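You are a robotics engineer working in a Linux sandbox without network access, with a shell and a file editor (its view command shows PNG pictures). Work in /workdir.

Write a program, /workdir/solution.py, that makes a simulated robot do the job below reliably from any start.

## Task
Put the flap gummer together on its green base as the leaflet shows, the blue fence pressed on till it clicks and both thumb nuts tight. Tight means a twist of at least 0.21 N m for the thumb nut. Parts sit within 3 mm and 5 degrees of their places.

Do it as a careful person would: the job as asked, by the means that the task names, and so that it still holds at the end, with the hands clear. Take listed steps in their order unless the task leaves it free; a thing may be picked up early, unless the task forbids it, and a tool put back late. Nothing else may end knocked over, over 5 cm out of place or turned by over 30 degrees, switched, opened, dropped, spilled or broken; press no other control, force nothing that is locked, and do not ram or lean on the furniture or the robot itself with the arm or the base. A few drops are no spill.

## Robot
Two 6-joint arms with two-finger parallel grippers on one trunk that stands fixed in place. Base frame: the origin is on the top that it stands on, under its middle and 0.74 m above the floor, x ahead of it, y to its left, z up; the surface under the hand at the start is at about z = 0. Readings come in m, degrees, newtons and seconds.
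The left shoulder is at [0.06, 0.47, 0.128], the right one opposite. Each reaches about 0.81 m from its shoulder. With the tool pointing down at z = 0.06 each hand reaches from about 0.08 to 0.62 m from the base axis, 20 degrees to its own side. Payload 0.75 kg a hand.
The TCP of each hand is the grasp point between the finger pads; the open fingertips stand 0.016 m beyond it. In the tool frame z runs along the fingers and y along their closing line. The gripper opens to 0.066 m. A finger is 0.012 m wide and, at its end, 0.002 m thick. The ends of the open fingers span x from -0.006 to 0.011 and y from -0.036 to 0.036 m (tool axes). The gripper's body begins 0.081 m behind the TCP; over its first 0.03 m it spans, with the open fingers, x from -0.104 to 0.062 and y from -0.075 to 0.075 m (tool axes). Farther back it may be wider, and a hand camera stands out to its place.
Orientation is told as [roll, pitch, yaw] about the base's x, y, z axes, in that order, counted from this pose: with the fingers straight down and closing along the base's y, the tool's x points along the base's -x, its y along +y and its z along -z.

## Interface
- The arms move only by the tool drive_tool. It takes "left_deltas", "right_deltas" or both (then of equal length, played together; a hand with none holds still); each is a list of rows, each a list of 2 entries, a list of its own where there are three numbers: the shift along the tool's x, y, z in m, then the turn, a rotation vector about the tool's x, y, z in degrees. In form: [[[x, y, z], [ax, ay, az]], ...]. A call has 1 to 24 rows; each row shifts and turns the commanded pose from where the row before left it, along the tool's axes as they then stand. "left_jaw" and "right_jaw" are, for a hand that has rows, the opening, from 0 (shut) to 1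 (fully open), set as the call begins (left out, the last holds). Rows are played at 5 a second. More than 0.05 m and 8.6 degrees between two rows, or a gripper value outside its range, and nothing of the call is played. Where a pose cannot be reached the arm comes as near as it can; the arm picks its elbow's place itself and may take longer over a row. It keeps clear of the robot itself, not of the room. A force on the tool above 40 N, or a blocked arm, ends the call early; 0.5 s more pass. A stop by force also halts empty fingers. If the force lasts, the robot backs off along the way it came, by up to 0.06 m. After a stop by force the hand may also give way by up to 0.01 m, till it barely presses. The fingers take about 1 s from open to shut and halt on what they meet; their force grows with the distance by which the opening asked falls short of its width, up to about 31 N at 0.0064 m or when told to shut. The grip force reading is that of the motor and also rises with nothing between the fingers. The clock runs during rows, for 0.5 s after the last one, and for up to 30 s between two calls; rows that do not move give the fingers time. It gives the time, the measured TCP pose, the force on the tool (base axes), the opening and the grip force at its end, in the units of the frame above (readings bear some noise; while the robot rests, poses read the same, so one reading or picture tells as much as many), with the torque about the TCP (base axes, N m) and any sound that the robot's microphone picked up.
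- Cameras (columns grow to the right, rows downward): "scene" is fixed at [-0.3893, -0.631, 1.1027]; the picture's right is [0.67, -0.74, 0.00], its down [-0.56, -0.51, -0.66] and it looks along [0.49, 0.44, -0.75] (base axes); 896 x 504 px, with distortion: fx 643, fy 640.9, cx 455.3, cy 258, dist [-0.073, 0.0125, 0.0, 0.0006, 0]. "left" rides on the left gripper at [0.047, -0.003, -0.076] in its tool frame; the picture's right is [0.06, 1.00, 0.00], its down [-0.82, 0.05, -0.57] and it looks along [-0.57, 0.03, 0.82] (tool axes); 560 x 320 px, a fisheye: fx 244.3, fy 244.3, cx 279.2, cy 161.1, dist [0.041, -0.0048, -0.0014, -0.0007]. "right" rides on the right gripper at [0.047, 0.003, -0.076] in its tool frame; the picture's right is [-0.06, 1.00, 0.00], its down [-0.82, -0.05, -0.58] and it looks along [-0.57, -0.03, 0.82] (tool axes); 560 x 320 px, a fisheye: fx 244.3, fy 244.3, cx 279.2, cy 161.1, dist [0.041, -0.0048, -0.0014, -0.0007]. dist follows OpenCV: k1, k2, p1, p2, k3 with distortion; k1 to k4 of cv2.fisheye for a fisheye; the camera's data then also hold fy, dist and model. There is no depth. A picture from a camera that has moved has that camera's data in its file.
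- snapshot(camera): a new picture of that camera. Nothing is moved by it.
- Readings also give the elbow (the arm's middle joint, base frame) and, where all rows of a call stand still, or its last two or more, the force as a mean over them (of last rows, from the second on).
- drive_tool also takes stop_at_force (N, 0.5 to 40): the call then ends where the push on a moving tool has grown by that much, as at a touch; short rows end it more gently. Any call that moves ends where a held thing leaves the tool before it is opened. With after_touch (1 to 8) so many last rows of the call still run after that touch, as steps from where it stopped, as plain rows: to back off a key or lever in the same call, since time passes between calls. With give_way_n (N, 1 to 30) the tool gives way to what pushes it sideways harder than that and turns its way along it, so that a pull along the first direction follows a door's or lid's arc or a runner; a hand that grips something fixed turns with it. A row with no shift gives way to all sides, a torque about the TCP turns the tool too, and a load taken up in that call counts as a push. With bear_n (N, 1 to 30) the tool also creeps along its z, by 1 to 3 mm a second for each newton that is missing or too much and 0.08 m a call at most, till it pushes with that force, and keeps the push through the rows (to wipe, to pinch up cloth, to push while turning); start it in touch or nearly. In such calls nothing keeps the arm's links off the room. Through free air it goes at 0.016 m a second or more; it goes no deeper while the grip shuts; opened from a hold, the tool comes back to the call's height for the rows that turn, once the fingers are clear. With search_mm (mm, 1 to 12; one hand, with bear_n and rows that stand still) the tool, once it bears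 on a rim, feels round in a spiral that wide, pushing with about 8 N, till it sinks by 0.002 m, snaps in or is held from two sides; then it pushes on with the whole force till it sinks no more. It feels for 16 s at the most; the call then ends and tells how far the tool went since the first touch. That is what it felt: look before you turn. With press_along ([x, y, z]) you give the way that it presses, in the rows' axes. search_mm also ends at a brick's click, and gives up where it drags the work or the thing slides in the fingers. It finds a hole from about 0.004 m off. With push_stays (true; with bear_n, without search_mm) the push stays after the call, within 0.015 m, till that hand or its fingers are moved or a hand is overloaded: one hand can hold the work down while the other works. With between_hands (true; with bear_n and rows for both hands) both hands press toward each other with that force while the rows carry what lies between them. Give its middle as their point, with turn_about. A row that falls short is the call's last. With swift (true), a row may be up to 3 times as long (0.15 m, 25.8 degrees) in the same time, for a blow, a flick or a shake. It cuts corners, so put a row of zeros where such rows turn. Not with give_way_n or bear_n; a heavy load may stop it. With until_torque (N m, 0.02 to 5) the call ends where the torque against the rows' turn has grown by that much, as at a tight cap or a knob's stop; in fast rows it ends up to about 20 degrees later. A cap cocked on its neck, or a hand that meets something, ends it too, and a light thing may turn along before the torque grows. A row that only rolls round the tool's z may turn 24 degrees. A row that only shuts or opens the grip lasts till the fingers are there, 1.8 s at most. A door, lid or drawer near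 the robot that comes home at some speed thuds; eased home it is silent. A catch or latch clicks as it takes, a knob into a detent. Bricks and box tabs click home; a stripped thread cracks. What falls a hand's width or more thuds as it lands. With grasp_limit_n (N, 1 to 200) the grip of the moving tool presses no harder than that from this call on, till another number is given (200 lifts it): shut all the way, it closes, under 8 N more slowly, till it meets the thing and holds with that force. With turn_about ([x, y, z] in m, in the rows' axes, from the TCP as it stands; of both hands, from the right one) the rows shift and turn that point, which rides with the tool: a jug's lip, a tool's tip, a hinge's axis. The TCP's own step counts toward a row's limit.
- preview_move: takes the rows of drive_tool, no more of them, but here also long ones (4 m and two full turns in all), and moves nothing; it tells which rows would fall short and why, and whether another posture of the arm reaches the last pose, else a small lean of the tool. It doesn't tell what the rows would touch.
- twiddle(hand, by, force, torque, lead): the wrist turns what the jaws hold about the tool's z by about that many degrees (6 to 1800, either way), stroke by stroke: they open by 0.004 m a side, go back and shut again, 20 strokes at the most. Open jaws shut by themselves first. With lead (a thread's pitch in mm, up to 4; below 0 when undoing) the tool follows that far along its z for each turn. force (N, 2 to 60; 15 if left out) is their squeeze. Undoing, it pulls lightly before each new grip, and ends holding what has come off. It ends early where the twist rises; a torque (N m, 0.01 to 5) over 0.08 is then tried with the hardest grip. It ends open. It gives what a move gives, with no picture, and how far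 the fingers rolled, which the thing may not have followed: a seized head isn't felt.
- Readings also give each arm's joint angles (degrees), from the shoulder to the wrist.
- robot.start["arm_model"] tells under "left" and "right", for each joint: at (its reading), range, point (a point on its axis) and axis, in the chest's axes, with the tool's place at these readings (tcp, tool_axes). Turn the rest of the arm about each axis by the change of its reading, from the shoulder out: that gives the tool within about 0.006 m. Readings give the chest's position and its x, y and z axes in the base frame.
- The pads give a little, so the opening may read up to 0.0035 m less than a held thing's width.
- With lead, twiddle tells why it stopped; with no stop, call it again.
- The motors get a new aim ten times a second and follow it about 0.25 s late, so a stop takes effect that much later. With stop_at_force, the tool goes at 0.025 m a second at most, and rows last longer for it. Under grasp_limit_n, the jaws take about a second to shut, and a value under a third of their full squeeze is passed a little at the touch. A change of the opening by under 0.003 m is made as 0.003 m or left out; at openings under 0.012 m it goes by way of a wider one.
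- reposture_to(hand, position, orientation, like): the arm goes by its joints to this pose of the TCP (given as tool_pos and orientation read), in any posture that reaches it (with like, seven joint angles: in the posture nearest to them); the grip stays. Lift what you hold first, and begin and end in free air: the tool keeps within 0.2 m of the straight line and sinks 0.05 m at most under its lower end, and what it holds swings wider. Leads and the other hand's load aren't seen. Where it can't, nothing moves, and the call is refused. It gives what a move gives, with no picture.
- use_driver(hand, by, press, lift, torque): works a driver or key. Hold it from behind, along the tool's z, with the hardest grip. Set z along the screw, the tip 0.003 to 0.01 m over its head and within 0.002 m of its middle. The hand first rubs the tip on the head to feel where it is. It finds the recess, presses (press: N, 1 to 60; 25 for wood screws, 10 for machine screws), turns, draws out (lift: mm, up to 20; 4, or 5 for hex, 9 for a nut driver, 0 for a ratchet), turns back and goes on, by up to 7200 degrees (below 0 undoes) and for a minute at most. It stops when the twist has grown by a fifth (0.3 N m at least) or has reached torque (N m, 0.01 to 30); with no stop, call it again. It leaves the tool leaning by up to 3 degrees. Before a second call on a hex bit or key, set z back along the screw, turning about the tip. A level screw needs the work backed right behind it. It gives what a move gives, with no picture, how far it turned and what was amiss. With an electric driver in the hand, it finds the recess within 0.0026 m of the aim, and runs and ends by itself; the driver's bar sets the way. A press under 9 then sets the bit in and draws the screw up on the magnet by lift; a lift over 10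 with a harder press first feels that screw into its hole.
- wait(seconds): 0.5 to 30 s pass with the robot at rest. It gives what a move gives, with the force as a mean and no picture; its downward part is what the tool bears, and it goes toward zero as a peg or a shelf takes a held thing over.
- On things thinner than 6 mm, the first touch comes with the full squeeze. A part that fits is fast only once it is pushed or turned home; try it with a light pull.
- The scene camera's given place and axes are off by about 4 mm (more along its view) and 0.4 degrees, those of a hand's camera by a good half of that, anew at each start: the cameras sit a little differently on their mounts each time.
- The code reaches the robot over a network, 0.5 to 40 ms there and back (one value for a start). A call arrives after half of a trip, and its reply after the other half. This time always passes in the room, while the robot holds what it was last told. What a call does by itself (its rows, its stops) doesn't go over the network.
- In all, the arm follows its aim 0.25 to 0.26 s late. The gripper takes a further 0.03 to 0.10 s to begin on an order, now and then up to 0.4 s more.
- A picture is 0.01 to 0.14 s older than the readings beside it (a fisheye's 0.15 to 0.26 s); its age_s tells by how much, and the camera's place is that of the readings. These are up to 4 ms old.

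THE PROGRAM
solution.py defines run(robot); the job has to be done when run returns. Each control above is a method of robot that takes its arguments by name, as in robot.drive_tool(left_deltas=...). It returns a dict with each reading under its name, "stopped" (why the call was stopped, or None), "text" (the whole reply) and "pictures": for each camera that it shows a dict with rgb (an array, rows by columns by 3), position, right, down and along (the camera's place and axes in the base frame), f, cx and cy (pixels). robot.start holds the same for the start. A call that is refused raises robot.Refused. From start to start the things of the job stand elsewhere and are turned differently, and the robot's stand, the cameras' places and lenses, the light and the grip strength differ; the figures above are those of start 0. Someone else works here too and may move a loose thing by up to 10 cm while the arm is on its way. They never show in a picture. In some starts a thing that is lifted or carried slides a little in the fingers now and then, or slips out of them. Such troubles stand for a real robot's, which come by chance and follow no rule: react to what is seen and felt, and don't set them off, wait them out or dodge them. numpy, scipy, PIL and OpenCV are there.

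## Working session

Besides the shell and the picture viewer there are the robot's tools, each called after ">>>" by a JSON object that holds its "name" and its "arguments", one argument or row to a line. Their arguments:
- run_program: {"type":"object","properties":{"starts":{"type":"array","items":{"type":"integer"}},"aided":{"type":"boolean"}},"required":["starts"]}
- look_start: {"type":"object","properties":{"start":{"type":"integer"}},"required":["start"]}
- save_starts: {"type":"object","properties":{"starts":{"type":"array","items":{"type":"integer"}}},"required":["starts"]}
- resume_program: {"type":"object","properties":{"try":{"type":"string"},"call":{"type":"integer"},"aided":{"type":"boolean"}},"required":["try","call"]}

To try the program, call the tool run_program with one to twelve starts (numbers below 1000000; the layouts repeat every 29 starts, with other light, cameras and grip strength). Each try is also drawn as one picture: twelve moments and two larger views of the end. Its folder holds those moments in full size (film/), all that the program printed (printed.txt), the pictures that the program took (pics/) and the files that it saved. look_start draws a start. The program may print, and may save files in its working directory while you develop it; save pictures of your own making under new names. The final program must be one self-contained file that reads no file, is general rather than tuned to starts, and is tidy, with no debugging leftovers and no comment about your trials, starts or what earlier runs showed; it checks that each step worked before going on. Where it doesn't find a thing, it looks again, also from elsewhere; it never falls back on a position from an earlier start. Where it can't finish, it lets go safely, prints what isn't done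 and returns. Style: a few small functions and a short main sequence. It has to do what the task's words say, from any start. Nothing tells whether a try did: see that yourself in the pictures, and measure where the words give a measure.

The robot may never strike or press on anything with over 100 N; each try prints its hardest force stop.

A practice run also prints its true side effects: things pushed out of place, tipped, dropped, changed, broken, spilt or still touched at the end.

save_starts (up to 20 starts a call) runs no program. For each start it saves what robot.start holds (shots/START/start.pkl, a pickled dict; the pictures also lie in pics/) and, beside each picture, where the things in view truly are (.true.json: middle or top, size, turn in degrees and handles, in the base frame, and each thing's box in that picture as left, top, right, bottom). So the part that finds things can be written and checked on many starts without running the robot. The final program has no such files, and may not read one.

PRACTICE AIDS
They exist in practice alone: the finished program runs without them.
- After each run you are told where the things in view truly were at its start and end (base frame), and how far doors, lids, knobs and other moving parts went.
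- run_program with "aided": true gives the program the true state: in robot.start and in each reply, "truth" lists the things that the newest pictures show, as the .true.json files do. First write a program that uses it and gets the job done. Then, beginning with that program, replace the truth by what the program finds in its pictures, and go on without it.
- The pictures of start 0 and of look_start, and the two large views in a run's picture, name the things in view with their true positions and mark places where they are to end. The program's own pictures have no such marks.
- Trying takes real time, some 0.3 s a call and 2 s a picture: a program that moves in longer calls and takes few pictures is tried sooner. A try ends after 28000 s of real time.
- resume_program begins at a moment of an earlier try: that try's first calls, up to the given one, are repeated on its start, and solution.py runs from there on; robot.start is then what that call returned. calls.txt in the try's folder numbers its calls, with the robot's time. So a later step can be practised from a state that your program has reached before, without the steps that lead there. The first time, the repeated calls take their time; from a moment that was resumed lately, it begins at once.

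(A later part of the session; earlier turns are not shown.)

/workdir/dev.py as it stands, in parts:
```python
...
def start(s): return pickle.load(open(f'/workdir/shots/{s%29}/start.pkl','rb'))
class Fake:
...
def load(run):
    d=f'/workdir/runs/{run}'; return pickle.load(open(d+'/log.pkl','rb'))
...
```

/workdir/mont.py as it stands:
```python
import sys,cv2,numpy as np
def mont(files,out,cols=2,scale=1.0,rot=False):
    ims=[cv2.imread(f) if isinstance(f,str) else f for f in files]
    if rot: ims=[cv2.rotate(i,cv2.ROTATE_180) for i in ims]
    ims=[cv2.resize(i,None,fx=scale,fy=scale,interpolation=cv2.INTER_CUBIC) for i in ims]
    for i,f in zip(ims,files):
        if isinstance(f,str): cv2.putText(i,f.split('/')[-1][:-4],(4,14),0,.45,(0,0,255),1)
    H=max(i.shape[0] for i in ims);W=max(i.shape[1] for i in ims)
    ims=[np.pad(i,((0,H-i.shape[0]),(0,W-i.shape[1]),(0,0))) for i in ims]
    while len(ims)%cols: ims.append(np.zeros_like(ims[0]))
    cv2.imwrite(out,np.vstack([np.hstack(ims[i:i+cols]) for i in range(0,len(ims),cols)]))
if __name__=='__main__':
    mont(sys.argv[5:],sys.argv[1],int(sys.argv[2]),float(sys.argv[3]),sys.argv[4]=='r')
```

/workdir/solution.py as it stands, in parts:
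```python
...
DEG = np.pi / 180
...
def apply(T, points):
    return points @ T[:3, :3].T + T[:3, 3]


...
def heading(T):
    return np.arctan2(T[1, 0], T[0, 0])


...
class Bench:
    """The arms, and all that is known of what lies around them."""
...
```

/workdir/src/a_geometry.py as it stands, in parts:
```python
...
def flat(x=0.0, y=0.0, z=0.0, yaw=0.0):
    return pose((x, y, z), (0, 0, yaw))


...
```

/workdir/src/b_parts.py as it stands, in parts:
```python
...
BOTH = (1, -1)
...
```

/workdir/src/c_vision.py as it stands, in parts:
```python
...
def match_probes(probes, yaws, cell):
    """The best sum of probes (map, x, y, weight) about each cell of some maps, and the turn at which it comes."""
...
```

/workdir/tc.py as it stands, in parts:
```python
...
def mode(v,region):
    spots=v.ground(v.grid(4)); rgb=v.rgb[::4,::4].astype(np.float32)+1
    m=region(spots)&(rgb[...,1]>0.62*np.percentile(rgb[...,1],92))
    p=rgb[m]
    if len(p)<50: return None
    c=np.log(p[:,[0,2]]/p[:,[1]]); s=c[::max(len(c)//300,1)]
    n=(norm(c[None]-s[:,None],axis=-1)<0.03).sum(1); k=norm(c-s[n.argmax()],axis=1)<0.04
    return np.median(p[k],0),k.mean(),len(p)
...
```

```bash
cd /workdir; cp final_055.py solution.py; head -30 runs/056_start162/printed.txt | cut -c1-200; grep -n "MOVE" runs/056_start162/printed.txt | cut -c1-220; python - <<'E'
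from dev import *
import os
for d in sorted(glob.glob('runs/0[3-5]*_start*')):
    s=int(d.split('start')[1])
    if s%29==162%29 and os.path.exists(d+'/check.pkl'):
        ck=pickle.load(open(d+'/check.pkl','rb'))
        if ck:
            st=ck[min(ck)]; print(d,st['corner'].round(3),[(T[:2,3].round(3),round(heading(T)/DEG)) for T in st['sheets']], [(n,T[:2,3].round(3)) for n,T,_ in st['parts'] if n in('gumming roller','delivery board')])
st=pickle.load(open('runs/056_start162/check.pkl','rb'))[0]
b=Bench(Fake(start(0))); r=b.room; n=r.bare.size
bare=np.unpackbits(st['bare'])[:n].reshape(r.bare.shape)>0
im=cv2.cvtColor(cv2.resize(bare.astype(np.uint8)*200,None,fx=4,fy=4,interpolation=cv2.INTER_NEAREST),cv2.COLOR_GRAY2BGR)
px=lambda p:tuple(((np.array(p[:2])-r.cells[0,0,:2])/r.CELL*4+2).round().astype(int))
for T in st['sheets']:
    cv2.line(im,px(apply(T,np.array([0,-.212,0]))),px(apply(T,np.array([0,.212,0]))),(0,0,255),1)
cv2.circle(im,px(st['corner']),4,(0,255,0),-1)
for nme,T,_ in st['parts']: cv2.circle(im,px(T[:2,3]),3,(255,0,0),-1)
cv2.imwrite('/tmp/m.png',cv2.flip(cv2.transpose(im),-1))
E
```

```text
  92 base [316.9 52.0 0.0 | 0.0 0.0 1.2]
  92 offsets [ 1.6 -0.2  0.4 -1.8  0.1 -0.7  0. ]
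  92 offsets [ 1.3  0.5 -0.5 -2.7 -2.1  0.4 -0. ]
  92 rubber roller [337.2 359.2 29.0 | -1.0 0.9 96.4]
  92 paste pan [114.2 140.1 0.0 | 0.0 0.0 101.6]
  92 feed board [472.3 444.7 1.6 | 0.0 0.0 107.7]
  92 delivery board [639.0 316.6 0.9 | 0.0 0.0 8.3]
  92 tie bar [465.1 194.7 0.0 | 0.0 0.0 99.3]
  92 bearing block [133.4 -64.5 0.6 | 0.0 0.0 108.3]
  92 bearing block [344.7 -240.1 0.0 | 0.0 0.0 131.3]
  92 bearing block [249.6 -228.6 0.0 | 0.0 0.0 100.9]
  92 bearing block [368.2 208.3 0.0 | 0.0 0.0 78.3]
  92 bearing cap [451.1 -100.2 0.0 | 0.0 0.0 78.5]
  92 bearing cap [488.3 28.7 0.0 | 0.0 0.0 58.0]
  92 paper fence [312.1 -119.3 0.0 | 0.0 0.0 63.8]
  92 thumb nut [197.4 49.1 2.0 | 0.0 0.0 0.4]
  92 thumb nut [390.6 -158.1 0.0 | 0.0 0.0 0.2]
  92 roller rest [299.1 356.0 1.5 | 0.0 0.0 97.1]
  92 MOVE paste pan left score -18.2 relay grip [-49.0 5.2 23.0 | -10.2 10.2 89.6] from [114.2 140.1 0.0 | 0.0 0.0 101.6] to [168.4 182.7 0.0 | -0.0 -0.0 -108.7]
  97    follow 1.00 0.75 136 [0.6 -0.8 -1.1 | -0.5 -0.6 0.5]
  99    follow 1.00 0.76 163 [-0.2 -0.1 -0.1 | -0.4 -0.2 -0.2]
 101    follow 0.97 0.73 177 [0.0 -0.1 0.0 | -0.4 -0.0 0.0]
 101       trim [ 0.    0.    0.    0.19 -0.26 -0.19] [ 0.9 -0.5 -0.2  0.1]
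 102    grasp miss [-0.9 -1.2 0.4 | 0.5 -0.2 -0.0]
 103    width 1.8 [-0.8 0.0 -0.1 | 0.0 -0.2 -0.0]
 105    held 0.94 161 [-0.9 0.5 -0.1 | 0.1 -0.8 -0.1]
 108    held 0.94 160 [-1.0 0.4 -0.0 | -0.0 -0.8 -0.1]
 110    lowered -1 [0.3 0.3 -1.5 | -0.2 0.1 -0.1] F [0.2, -1.2, 1.5] 
 111    lowered -4 [0.5 0.3 -2.6 | -0.1 0.0 0.0] F [0.6, -0.2, 8.7] 
 113    opened [-0.8 0.0 -0.1 | -0.1 -0.2 0.1] 0.0
19:  92 MOVE paste pan left score -18.2 relay grip [-49.0 5.2 23.0 | -10.2 10.2 89.6] from [114.2 140.1 0.0 | 0.0 0.0 101.6] to [168.4 182.7 0.0 | -0.0 -0.0 -108.7]
31: 115 MOVE paste pan left score -2.0 seat grip [-27.0 0.0 29.0 | 0.0 0.0 180.0] from [168.6 182.0 -0.8 | -0.0 -0.0 -108.7] to [316.9 52.0 12.0 | 0.0 0.0 91.2]
61: 146 MOVE bearing block left score -1.7 seat grip [5.8 0.0 41.0 | -20.4 -0.0 178.8] from [368.2 208.3 0.0 | 0.0 0.0 78.3] to [315.5 124.7 12.0 | 0.0 0.0 1.1]
94: 182 MOVE bearing block right score -1.7 seat grip [5.8 0.0 41.0 | -20.4 -0.0 178.8] from [344.7 -240.1 0.0 | 0.0 0.0 131.3] to [318.3 -19.5 12.0 | 0.0 0.0 1.1]
runs/034_start46 [0.75  0.655] [(array([ 0.49 , -0.555]), -2), (array([0.565, 0.035]), -1)] [('gumming roller', array([0.529, 0.208])), ('delivery board', array([0.639, 0.316]))]
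runs/052_start133 [0.75 0.65] [(array([ 0.485, -0.6  ]), 2), (array([0.56 , 0.035]), 2)] [('gumming roller', array([0.529, 0.199])), ('delivery board', array([0.637, 0.314]))]
runs/056_start162 [0.75  0.655] [(array([ 0.49, -0.55]), -2), (array([0.545, 0.045]), 8)] [('delivery board', array([0.639, 0.317]))]
```

View /tmp/m.png

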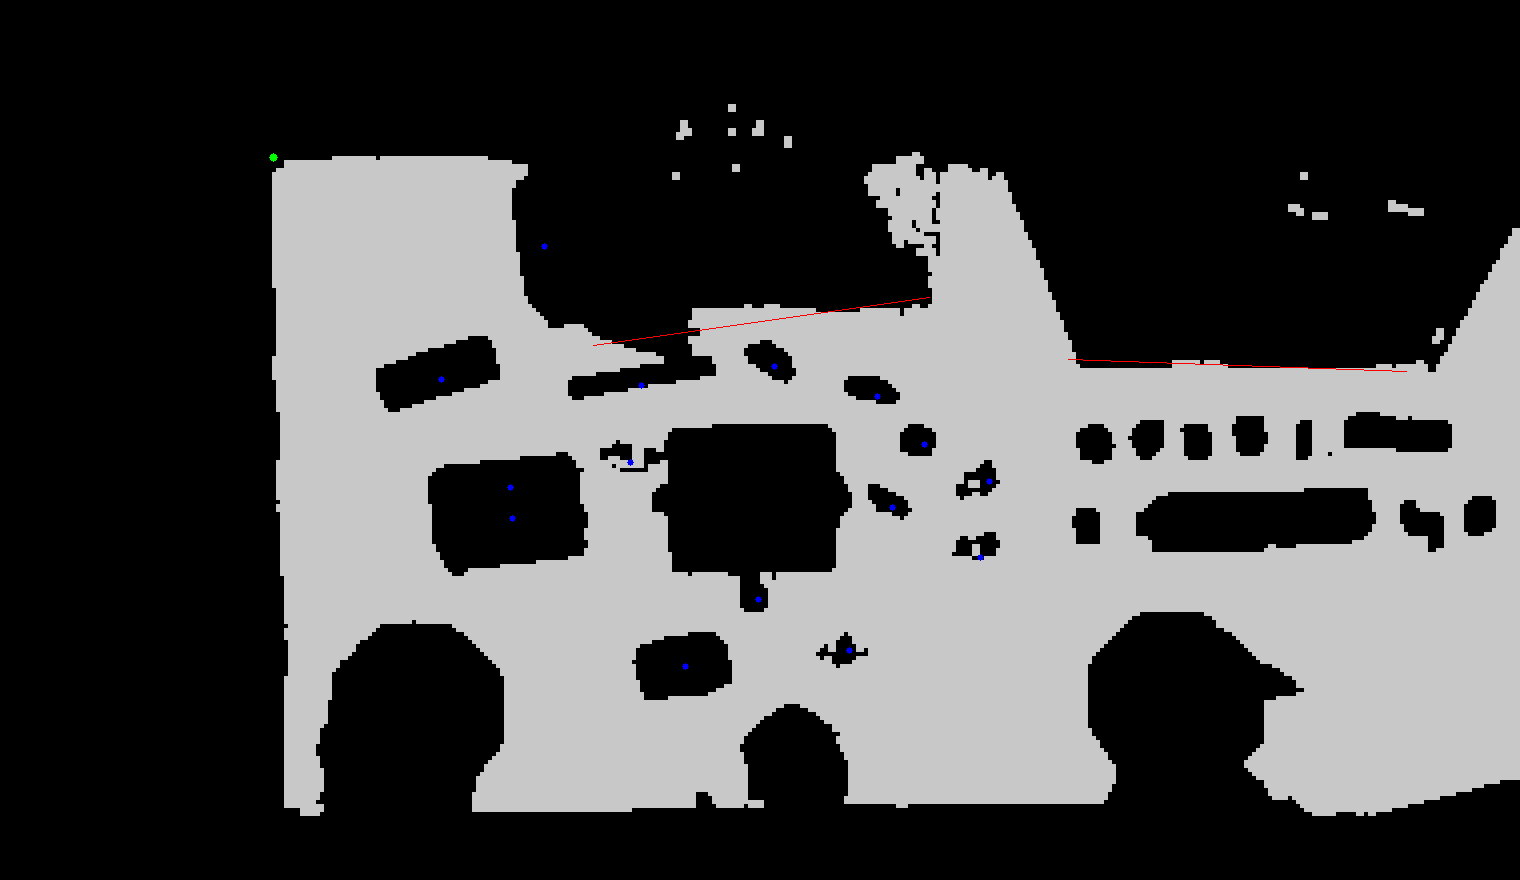

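```bash
cd /workdir; grep -n "def match_probes" -A22 src/c_vision.py; cat > leafeval.py <<'E'
from dev import *
import os
def charts():
    if os.path.exists('/tmp/charts.pkl'): return pickle.load(open('/tmp/charts.pkl','rb'))
    out=[]
    for d in sorted(glob.glob('runs/0[3-5]*_start*')):
        if os.path.exists(d+'/check.pkl'):
            try: ck=pickle.load(open(d+'/check.pkl','rb'))
            except Exception: continue
            if 0 in ck and 'sheets' in ck[0]:
                st=ck[0]; out.append((d[5:],int(d.split('start')[1])%29,st['bare'],st['known'],st['corner'],st['sheets'],st['parts'],st['base']))
    pickle.dump(out,open('/tmp/charts.pkl','wb')); return out
if __name__=='__main__':
    C=charts(); print(len(C))
    for l in range(29):
        print(l)
        for d,k,_,_,corner,sheets,_,_ in C:
            if k==l: print('   ',d,(corner*1000).round(),[(*(T[:2,3]*1000).round().astype(int).tolist(),round(heading(T)/DEG)) for T in sheets])
E
python leafeval.py
```

```text
225:def match_probes(probes, yaws, cell):
226-    """The best sum of probes (map, x, y, weight) about each cell of some maps, and the turn at which it comes."""
227-    pad = int(max(np.hypot(x, y) for _, x, y, _ in probes) / cell) + 2
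228-    padded = {id(layer): np.pad(layer.astype(np.float32), pad) for layer, *_ in probes}
229-    h, w = probes[0][0].shape
230-    best, turn = np.zeros((2, h, w), np.float32)
231-    for yaw in yaws:
232-        score = np.zeros_like(best)
233-        for layer, x, y, weight in probes:
234-            j, i = (apply(flat(yaw=yaw), np.array([x, y, 0]))[:2] / cell).round().astype(int) + pad
235-            cv2.scaleAdd(padded[id(layer)][i:i + h, j:j + w], weight, score, score)
236-        turn[score > best], best = yaw, np.maximum(best, score)
237-    return best, turn
238-
239-
240-def spot(view, kind, middle, reach, most=4, covers=()):
241-    """Likely poses, with scores, of a kind that lies within reach of a point, on its level: by its colour, outline and holes."""
242-    length, width, top = kind.face
243-    cell = max(2.5 * MM, width / 12 * (kind.holes is None))
244-    steps = np.arange(-reach - length / 2, reach + length / 2, cell)
245-    cells = np.stack(np.meshgrid(middle[0] + steps, middle[1] + steps, middle[2] + top), -1)[:, :, 0].astype(np.float32)
246-    pixels = view.project(cells).astype(np.float32)
247-    clear = view.clear.copy()
86
0
    037_start58 [745. 600.] [(475, -605, -2), (550, -25, 2)]
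    043_start87 [745. 595.] [(475, -610, -2), (550, -25, 2)]
    050_start116 [745. 600.] [(480, -610, 0), (550, -20, 2)]
    053_start145 [745. 600.] [(475, -610, -2), (550, -25, 2)]
1
    037_start59 [705. 695.] [(430, -510, -1), (520, -15, 0)]
    043_start88 [710. 695.] [(425, -505, -2), (515, -15, 0)]
    050_start117 [705. 690.] [(430, -505, -2), (515, -10, 0)]
    053_start146 [705. 690.] [(430, -505, -2), (515, -10, 0)]
2
    032_start31 [755. 795.] [(475, -410, -2), (550, 170, 2)]
    037_start60 [750. 795.] [(475, -425, 0), (545, 180, 1)]
    043_start89 [755. 795.] [(475, -405, -2), (545, 170, 2)]
    050_start118 [755. 800.] [(475, -405, -2), (545, 175, 0)]
    053_start147 [755. 795.] [(475, -405, -2), (545, 160, 2)]
3
    032_start32 [745. 640.] [(480, -550, -2), (555, 10, -2)]
    043_start90 [750. 645.] [(480, -560, 0), (560, 5, -3)]
    050_start119 [760. 645.] [(475, -565, 2), (555, 5, -3)]
    051_start119 [760. 645.] [(475, -565, 0), (555, 5, -3)]
    053_start148 [750. 645.] [(475, -570, 0), (560, 5, -2)]
4
    037_start62 [745. 645.] [(470, -560, -2), (540, 75, -4)]
    043_start91 [750. 645.] [(475, -565, 0), (545, 75, -4)]
    050_start120 [750. 645.] [(470, -570, 0), (540, 70, -3)]
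    051_start120 [745. 645.] [(470, -565, 0), (540, 70, -3)]
    053_start149 [745. 645.] [(475, -560, -2), (540, 75, -4)]
5
    032_start34 [705. 650.] [(420, -560, -2), (515, 40, 2)]
    043_start92 [705. 645.] [(420, -560, -2), (510, 40, 2)]
    050_start121 [700. 645.] [(420, -560, -2), (510, 40, 2)]
    053_start150 [700. 640.] [(420, -560, -2), (515, 40, 0)]
6
    037_start64 [755. 645.] [(480, -575, 2), (560, 40, 0)]
    043_start93 [750. 645.] [(475, -555, -2), (555, 35, 2)]
    051_start122 [750. 645.] [(480, -550, -2), (560, 45, 0)]
    053_start151 [755. 650.] [(485, -555, 0), (560, 45, 0)]
7
    037_start65 [745. 650.] [(480, -550, -2), (565, 95, 0)]
    043_start94 [755. 650.] [(485, -555, -2), (565, 95, 0)]
    051_start123 [755. 650.] [(480, -555, -2), (565, 95, 0)]
    053_start152 [755. 650.] [(480, -560, 0), (565, 95, 0)]
8
    032_start37 [755. 645.] [(470, -565, -2), (545, 40, 4)]
    051_start124 [750. 650.] [(480, -575, 2), (550, 35, 4)]
    053_start153 [750. 650.] [(475, -560, -2), (545, 40, 4)]
9
    037_start67 [750. 645.] [(475, -555, -2), (565, 65, -2)]
    051_start125 [745. 650.] [(480, -555, 2), (560, 65, 0)]
    053_start154 [750. 650.] [(480, -550, -2), (565, 65, -2)]
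10
    032_start39 [700. 745.] [(420, -460, -2), (490, 135, 1)]
    051_start126 [700. 745.] [(420, -460, -2), (495, 135, 0)]
    053_start155 [705. 745.] [(420, -470, -1), (495, 125, -1)]
11
    034_start40 [740. 655.] [(480, -545, -2), (560, 45, 2)]
    037_start69 [745. 650.] [(480, -550, 0), (555, 45, 2)]
    051_start127 [755. 650.] [(480, -555, -2), (560, 45, 2)]
12
    038_start70 [705. 590.] [(425, -610, -2), (500, -15, -4)]
    051_start128 [705. 595.] [(420, -610, -2), (500, -15, -4)]
13
    038_start71 [755. 645.] [(485, -555, -2), (570, 100, -2)]
    051_start129 [755. 645.] [(485, -565, 2), (565, 100, -2)]
14
    038_start72 [745. 600.] [(480, -605, -2), (565, -10, 0)]
    051_start130 [745. 600.] [(480, -605, -2), (565, 70, -5)]
15
    034_start44 [755. 705.] [(485, -515, 2), (560, 95, 2)]
    051_start131 [750. 705.] [(480, -510, -2), (555, 90, 2)]
16
    034_start45 [705. 595.] [(425, -615, -2), (505, -10, -2)]
    052_start132 [705. 590.] [(420, -610, -2), (505, -15, 0)]
17
    034_start46 [750. 655.] [(490, -555, -2), (565, 35, -1)]
    052_start133 [750. 650.] [(485, -600, 2), (560, 35, 2)]
    056_start162 [750. 655.] [(490, -550, -2), (545, 45, 8)]
18
    034_start47 [690. 595.] [(420, -615, 2), (485, 5, -1)]
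    052_start134 [685. 595.] [(415, -605, -2), (485, 5, -2)]
19
    038_start77 [765. 645.] [(485, -565, 2), (555, 100, -4)]
    052_start135 [760. 645.] [(485, -570, 2), (555, 100, -6)]
20
    032_start49 [710. 595.] [(425, -625, -2), (520, 5, -4)]
    052_start136 [710. 590.] [(425, -620, -2), (515, 5, -4)]
21
    043_start79 [755. 650.] [(475, -555, -2), (565, 115, 0)]
    052_start137 [760. 645.] [(470, -555, -3), (565, 115, -1)]
22
    038_start80 [745. 745.] [(470, -455, -2), (545, 185, -4)]
    052_start138 [750. 750.] [(475, -475, 2), (545, 185, -4)]
23
    034_start52 [700. 600.] [(430, -610, -2), (505, 10, -1)]
    052_start139 [705. 600.] [(430, -610, -2), (505, 5, -2)]
24
    038_start82 [760. 645.] [(480, -570, 2), (560, 60, 2)]
    050_start111 [760. 645.] [(475, -560, -2), (565, 60, 2)]
    052_start140 [760. 650.] [(480, -560, -2), (560, 60, 2)]
25
    043_start83 [745. 650.] [(475, -555, -2), (550, -10, 2)]
    050_start112 [740. 650.] [(475, -560, 0), (550, -10, 2)]
    052_start141 [740. 650.] [(475, -565, 2), (555, -15, 2)]
26
    038_start84 [700. 600.] [(425, -630, 2), (495, -35, 2)]
    052_start142 [695. 595.] [(420, -610, -2), (495, -35, 2)]
27
    038_start85 [750. 660.] [(480, -545, -2), (550, 80, 2)]
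    050_start114 [755. 655.] [(485, -550, 2), (550, 80, 2)]
    052_start143 [765. 660.] [(485, -560, 0), (555, 85, 2)]
28
    038_start86 [700. 595.] [(430, -605, -2), (510, -5, 2)]
    050_start115 [700. 600.] [(430, -605, -2), (510, -10, 2)]
    053_start144 [965. 600.] []
```

```bash
cd /workdir; cat >> leafeval.py <<'E'
b=Bench(Fake(start(0))); r=b.room; n=r.bare.size; shp=r.bare.shape
def unpack(x): return np.unpackbits(x)[:n].reshape(shp)>0
def pic(c,sheets=None,corner=None,k=2):
    im=cv2.cvtColor(cv2.resize(unpack(c[2]).astype(np.uint8)*200,None,fx=k,fy=k,interpolation=cv2.INTER_NEAREST),cv2.COLOR_GRAY2BGR)
    px=lambda p:tuple(((np.array(p[:2])-r.cells[0,0,:2])/r.CELL*k+k/2).round().astype(int))
    for ss,col in((c[5],(0,0,255)),(sheets or [],(0,200,0))):
        for T in ss: cv2.line(im,px(apply(T,np.array([0,-.212,0]))),px(apply(T,np.array([0,.212,0]))),col,1)
    cv2.circle(im,px(c[4]),4,(0,0,255),-1)
    if corner is not None: cv2.circle(im,px(corner),3,(0,255,0),-1)
    for nme,T,_ in c[6]: cv2.circle(im,px(T[:2,3]),2,(255,0,0),-1)
    im=np.ascontiguousarray(cv2.flip(cv2.transpose(im),-1)); cv2.putText(im,c[0],(5,15),0,.5,(0,255,255),1); return im
E
python - <<'E'
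from leafeval import *
C={c[0]:c for c in charts()}
ims=[pic(C[k]) for k in('051_start130','038_start72','053_start144','050_start115','052_start133','052_start135')]
cv2.imwrite('/tmp/m.png',np.vstack([np.hstack(ims[i:i+2]) for i in(0,2,4)]))
E
```

```text
(no output)
```

View /tmp/m.png

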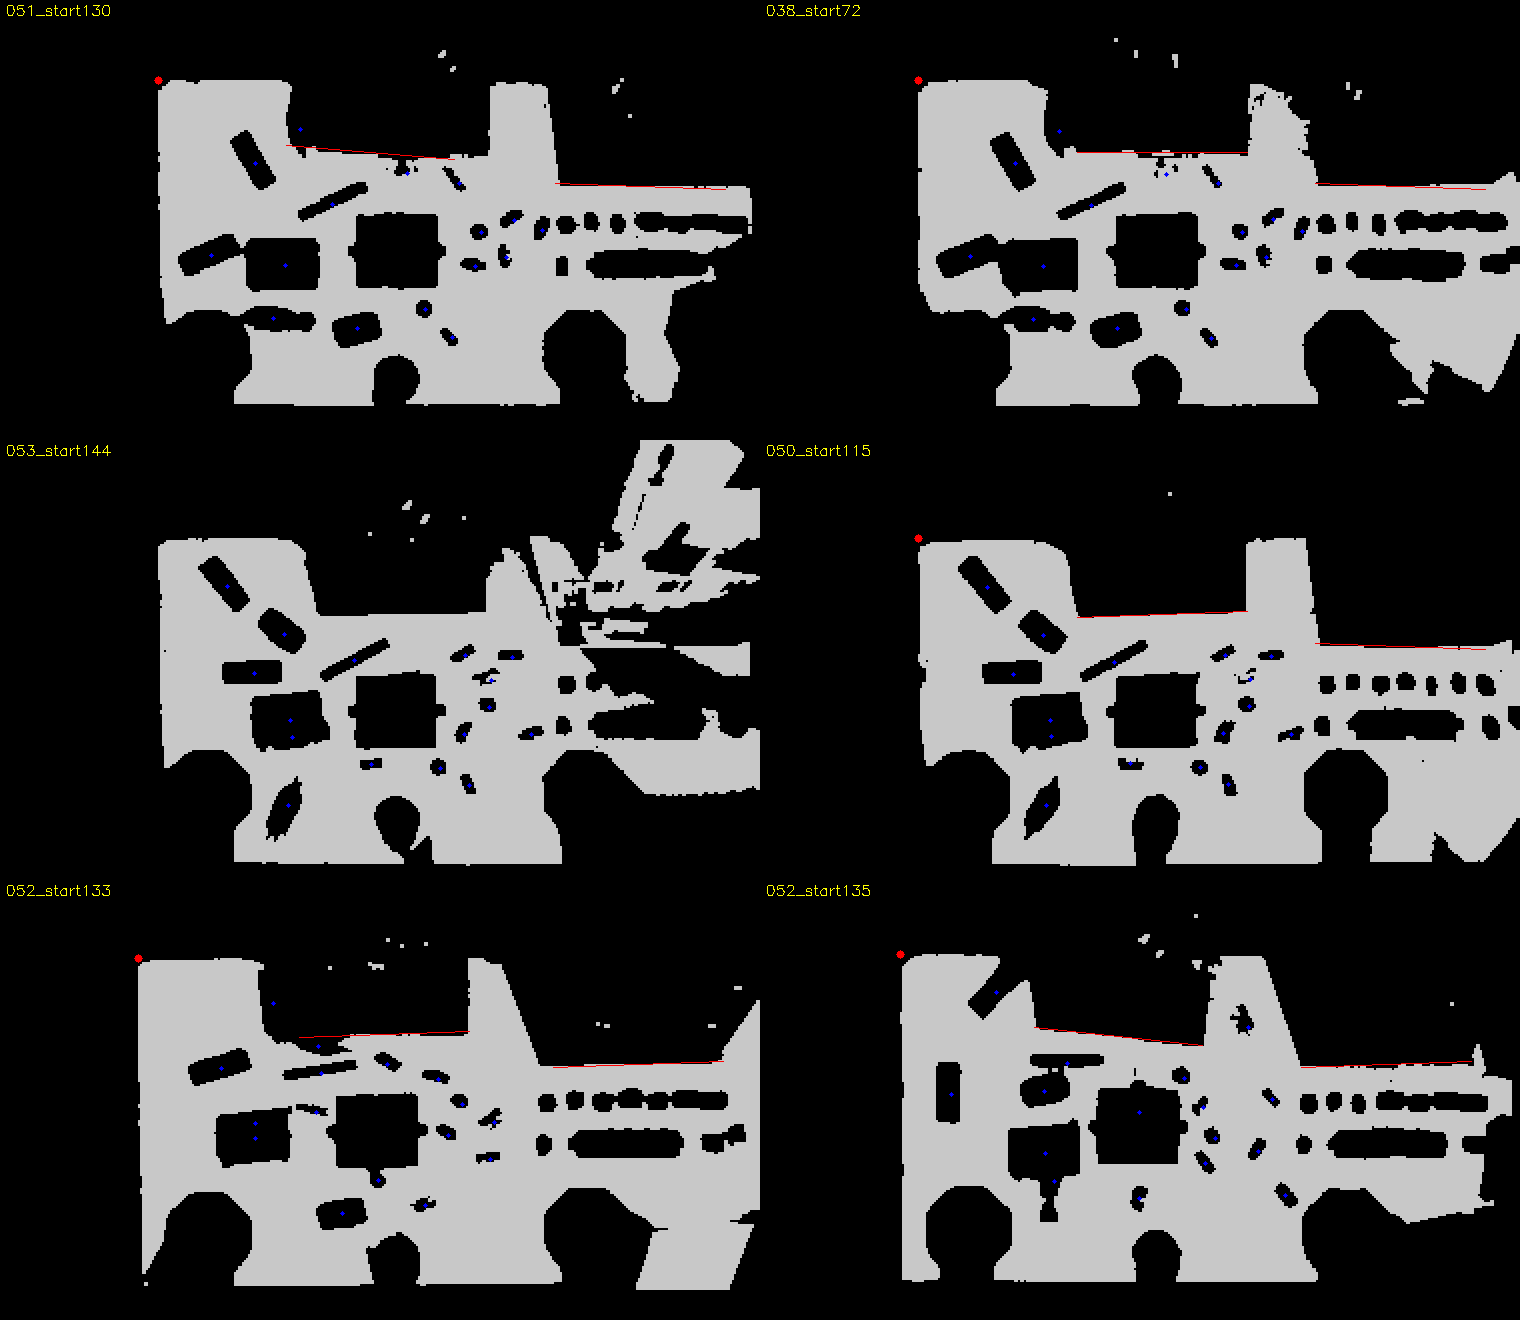

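```bash
cd /workdir; cat > leaf2.py <<'E'
from leafeval import *
from multiprocessing import Pool
C=charts()
def fit(c,mode):
    bare,known=unpack(c[2]),unpack(c[3])
    free=cv2.distanceTransform(bare.astype(np.uint8),cv2.DIST_L2,5)*r.CELL
    x,y,_=r.cells[free>.02].T; corner=np.array([max(x[y>0].max(),.6),c[4][1]-.02])+.02
    v=np.where(bare,.5,-.5)
    if mode['mask']: v=np.where(known&~bare,mode.get('fill',0),v)
    layer=cv2.GaussianBlur(v,(0,0),mode.get('blur',1.5))
    N=mode['N']; ws=mode['w']; tot=sum(abs(w) for _,w in ws)
    probes=[(layer,x,y,w/N/tot) for y in np.linspace(-.19,.19,N) for x,w in ws]
    probes+=[(layer,x,s*y,w*mode.get('e',1)/9/len(mode.get('ex',(.015,)))) for x in mode.get('ex',(.015,)) for s in BOTH for y,w in mode.get('ends',((.222,1),(.198,-1)))]
    best,turn=match_probes(probes,np.arange(-10,10.1)*DEG,r.CELL)
    best*=abs(corner[0]-.22-r.cells[...,0])<.11
    peaks=(best>=cv2.dilate(best,np.ones((81,41))))&(best>.4)
    return corner,[(flat(*at,yaw),s) for at,yaw,s in zip(r.cells[peaks],turn[peaks],best[peaks])]
def ends(T): return np.array([apply(T,np.array([0,s*.212,0]))[:2] for s in BOTH])
REF={l:np.median([ends(T) for c in C if c[1]==l and c[0] not in('051_start130','056_start162') for T in c[5] if T[1,3]>-.2],0) for l in range(29)}
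def job(a): return fit(C[a[0]],a[1])
def trial(mode):
    with Pool(4) as p: R=p.map(job,[(i,mode) for i in range(len(C))])
    errs=[];sc=[];cnt=[]
    for c,(corner,L) in zip(C,R):
        M=[(T,s) for T,s in L if T[1,3]>-.2]; cnt.append(len(L))
        errs.append(abs(ends(M[0][0])-REF[c[1]]).max()*1000 if len(M)==1 else 999); sc+= [s for _,s in L]
    o=np.argsort(errs)[::-1][:6]
    print(mode,'\n   mean %.1f'%np.mean(errs),[(C[i][0],round(errs[i])) for i in o],'min score %.2f'%min(sc),'counts',np.bincount(cnt),'wall moved',[c[0] for c,(k,_) in zip(C,R) if abs(k[0]-c[4][0])>.011])
    return R
if __name__=='__main__':
    W0=((-.01,1),(.01,-1),(.06,-.5),(.12,-.5)); W1=((-.01,1),(.01,-2),(.06,-.5),(.12,-.5))
    for mode in(dict(mask=0,N=9,w=W0),dict(mask=1,N=9,w=W0),dict(mask=0,N=13,w=W1),dict(mask=1,N=13,w=W1),dict(mask=1,N=13,w=W1,ends=((.222,.7),(.198,-1.3)))):
        t=time.time(); trial(mode); print('   %.0fs'%(time.time()-t))
E
nproc; python leaf2.py
```

```text
2
{'mask': 0, 'N': 9, 'w': ((-0.01, 1), (0.01, -1), (0.06, -0.5), (0.12, -0.5))} 
   mean 4.5 [('051_start130', 81), ('056_start162', 45), ('051_start125', 12), ('043_start93', 12), ('037_start60', 10), ('053_start155', 10)] min score 0.44 counts [ 0  1 85] wall moved ['050_start114', '053_start144']
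   2s
{'mask': 1, 'N': 9, 'w': ((-0.01, 1), (0.01, -1), (0.06, -0.5), (0.12, -0.5))} 
   mean 3.4 [('051_start126', 12), ('051_start130', 12), ('043_start93', 12), ('051_start125', 12), ('053_start155', 10), ('037_start60', 10)] min score 0.45 counts [ 0  1 85] wall moved ['050_start114', '053_start144']
   2s
{'mask': 0, 'N': 13, 'w': ((-0.01, 1), (0.01, -2), (0.06, -0.5), (0.12, -0.5))} 
   mean 156.9 [('052_start139', 999), ('053_start144', 999), ('052_start136', 999), ('051_start128', 999), ('052_start132', 999), ('052_start134', 999)] min score 0.40 counts [ 0  0 70 11  5] wall moved ['050_start114', '053_start144']
   2s
{'mask': 1, 'N': 13, 'w': ((-0.01, 1), (0.01, -2), (0.06, -0.5), (0.12, -0.5))} 
   mean 155.1 [('052_start139', 999), ('053_start144', 999), ('052_start136', 999), ('051_start128', 999), ('052_start132', 999), ('052_start134', 999)] min score 0.40 counts [ 0  0 70 11  5] wall moved ['050_start114', '053_start144']
   2s
{'mask': 1, 'N': 13, 'w': ((-0.01, 1), (0.01, -2), (0.06, -0.5), (0.12, -0.5)), 'ends': ((0.222, 0.7), (0.198, -1.3))} 
   mean 294.1 [('053_start154', 999), ('052_start139', 999), ('052_start142', 999), ('053_start144', 999), ('053_start145', 999), ('053_start149', 999)] min score 0.40 counts [ 0  0 56 19  6  3  0  0  0  0  0  1  0  0  0  0  0  0  0  0  0  0  1] wall moved ['050_start114', '053_start144']
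   2s
```

```bash
cd /workdir; cat > leaf3.py <<'E'
from leaf2 import *
import leaf2
W0=((-.01,1),(.01,-1),(.06,-.5),(.12,-.5)); W2=((-.01,1),(.01,-1.4),(.06,-.3),(.12,-.3))
for mode in(dict(mask=0,N=9,w=W2),dict(mask=1,N=9,w=W2),dict(mask=0,N=17,w=W2),dict(mask=1,N=17,w=W2),dict(mask=1,N=17,w=W0),dict(mask=1,N=17,w=W2,fill=.2),dict(mask=1,N=17,w=W2,blur=1.)):
    R=trial(mode)
    for c,(k,L) in zip(C,R):
        if c[0] in('056_start162','051_start130','053_start144','050_start114'): print('      ',c[0],k.round(3),[(*(T[:2,3]*1000).round().astype(int).tolist(),round(heading(T)/DEG),round(float(s),2)) for T,s in L])
E
python leaf3.py
```

```text
{'mask': 0, 'N': 9, 'w': ((-0.01, 1), (0.01, -1.4), (0.06, -0.3), (0.12, -0.3))} 
   mean 4.7 [('051_start130', 81), ('051_start125', 12), ('043_start93', 12), ('052_start137', 11), ('043_start89', 10), ('037_start60', 10)] min score 0.41 counts [ 0  1 85] wall moved ['050_start114', '053_start144']
       050_start114 [0.735 0.655] [(485, -550, 2, 0.53), (550, 80, 2, 0.59)]
       051_start130 [0.745 0.6  ] [(485, -610, 0, 0.51), (565, 70, -5, 0.5)]
       053_start144 [0.7 0.6] [(515, -5, 2, 0.6)]
       056_start162 [0.75  0.655] [(490, -550, -2, 0.52), (560, 40, 2, 0.41)]
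{'mask': 1, 'N': 9, 'w': ((-0.01, 1), (0.01, -1.4), (0.06, -0.3), (0.12, -0.3))} 
   mean 3.8 [('051_start125', 12), ('051_start130', 12), ('043_start93', 12), ('052_start137', 11), ('037_start60', 10), ('056_start162', 10)] min score 0.44 counts [ 0  1 85] wall moved ['050_start114', '053_start144']
       050_start114 [0.735 0.655] [(485, -550, 2, 0.53), (550, 80, 2, 0.59)]
       051_start130 [0.745 0.6  ] [(485, -610, 0, 0.51), (560, -10, -2, 0.52)]
       053_start144 [0.7 0.6] [(515, -5, 2, 0.6)]
       056_start162 [0.75  0.655] [(490, -550, -2, 0.52), (565, 45, 1, 0.44)]
{'mask': 0, 'N': 17, 'w': ((-0.01, 1), (0.01, -1.4), (0.06, -0.3), (0.12, -0.3))} 
   mean 3.8 [('043_start93', 12), ('051_start125', 12), ('037_start60', 10), ('053_start155', 10), ('053_start147', 10), ('053_start150', 10)] min score 0.42 counts [ 0  1 85] wall moved ['050_start114', '053_start144']
       050_start114 [0.735 0.655] [(485, -550, 2, 0.52), (550, 80, 2, 0.59)]
       051_start130 [0.745 0.6  ] [(485, -605, -2, 0.52), (560, -10, -1, 0.49)]
       053_start144 [0.7 0.6] [(515, -5, 2, 0.6)]
       056_start162 [0.75  0.655] [(490, -550, -2, 0.52), (560, 40, 2, 0.42)]
{'mask': 1, 'N': 17, 'w': ((-0.01, 1), (0.01, -1.4), (0.06, -0.3), (0.12, -0.3))} 
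   mean 3.8 [('043_start93', 12), ('051_start125', 12), ('052_start137', 11), ('037_start60', 10), ('056_start162', 10), ('053_start155', 10)] min score 0.45 counts [ 0  1 85] wall moved ['050_start114', '053_start144']
       050_start114 [0.735 0.655] [(485, -550, 2, 0.52), (550, 80, 2, 0.59)]
       051_start130 [0.745 0.6  ] [(485, -605, -2, 0.52), (560, -10, -1, 0.51)]
       053_start144 [0.7 0.6] [(515, -5, 2, 0.6)]
       056_start162 [0.75  0.655] [(490, -550, -2, 0.52), (565, 45, 0, 0.45)]
{'mask': 1, 'N': 17, 'w': ((-0.01, 1), (0.01, -1), (0.06, -0.5), (0.12, -0.5))} 
   mean 3.5 [('043_start93', 12), ('051_start125', 12), ('053_start155', 10), ('056_start162', 10), ('053_start147', 10), ('051_start130', 9)] min score 0.45 counts [ 0  1 85] wall moved ['050_start114', '053_start144']
       050_start114 [0.735 0.655] [(485, -550, 2, 0.53), (550, 80, 2, 0.61)]
       051_start130 [0.745 0.6  ] [(480, -605, -2, 0.53), (560, -10, -1, 0.53)]
       053_start144 [0.7 0.6] [(510, -10, 2, 0.61)]
       056_start162 [0.75  0.655] [(490, -550, -2, 0.54), (560, 45, 1, 0.45)]
{'mask': 1, 'N': 17, 'w': ((-0.01, 1), (0.01, -1.4), (0.06, -0.3), (0.12, -0.3)), 'fill': 0.2} 
   mean 4.2 [('053_start155', 20), ('051_start130', 12), ('051_start125', 12), ('043_start93', 12), ('052_start137', 11), ('051_start126', 10)] min score 0.46 counts [ 0  1 85] wall moved ['050_start114', '053_start144']
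       050_start114 [0.735 0.655] [(485, -550, 2, 0.52), (550, 80, 2, 0.59)]
       051_start130 [0.745 0.6  ] [(485, -605, -2, 0.52), (560, -10, -2, 0.53)]
       053_start144 [0.7 0.6] [(515, -5, 2, 0.6)]
       056_start162 [0.75  0.655] [(490, -550, -2, 0.52), (565, 45, 0, 0.46)]
{'mask': 1, 'N': 17, 'w': ((-0.01, 1), (0.01, -1.4), (0.06, -0.3), (0.12, -0.3)), 'blur': 1.0} 
   mean 3.8 [('051_start125', 12), ('043_start89', 10), ('056_start162', 10), ('053_start155', 10), ('053_start147', 10), ('051_start131', 10)] min score 0.51 counts [ 0  1 85] wall moved ['050_start114', '053_start144']
       050_start114 [0.735 0.655] [(485, -550, 2, 0.6), (550, 80, 2, 0.68)]
       051_start130 [0.745 0.6  ] [(485, -610, 0, 0.58), (560, -10, -1, 0.58)]
       053_start144 [0.7 0.6] [(510, -5, 2, 0.68)]
       056_start162 [0.75  0.655] [(490, -555, -2, 0.59), (560, 45, 1, 0.51)]
```

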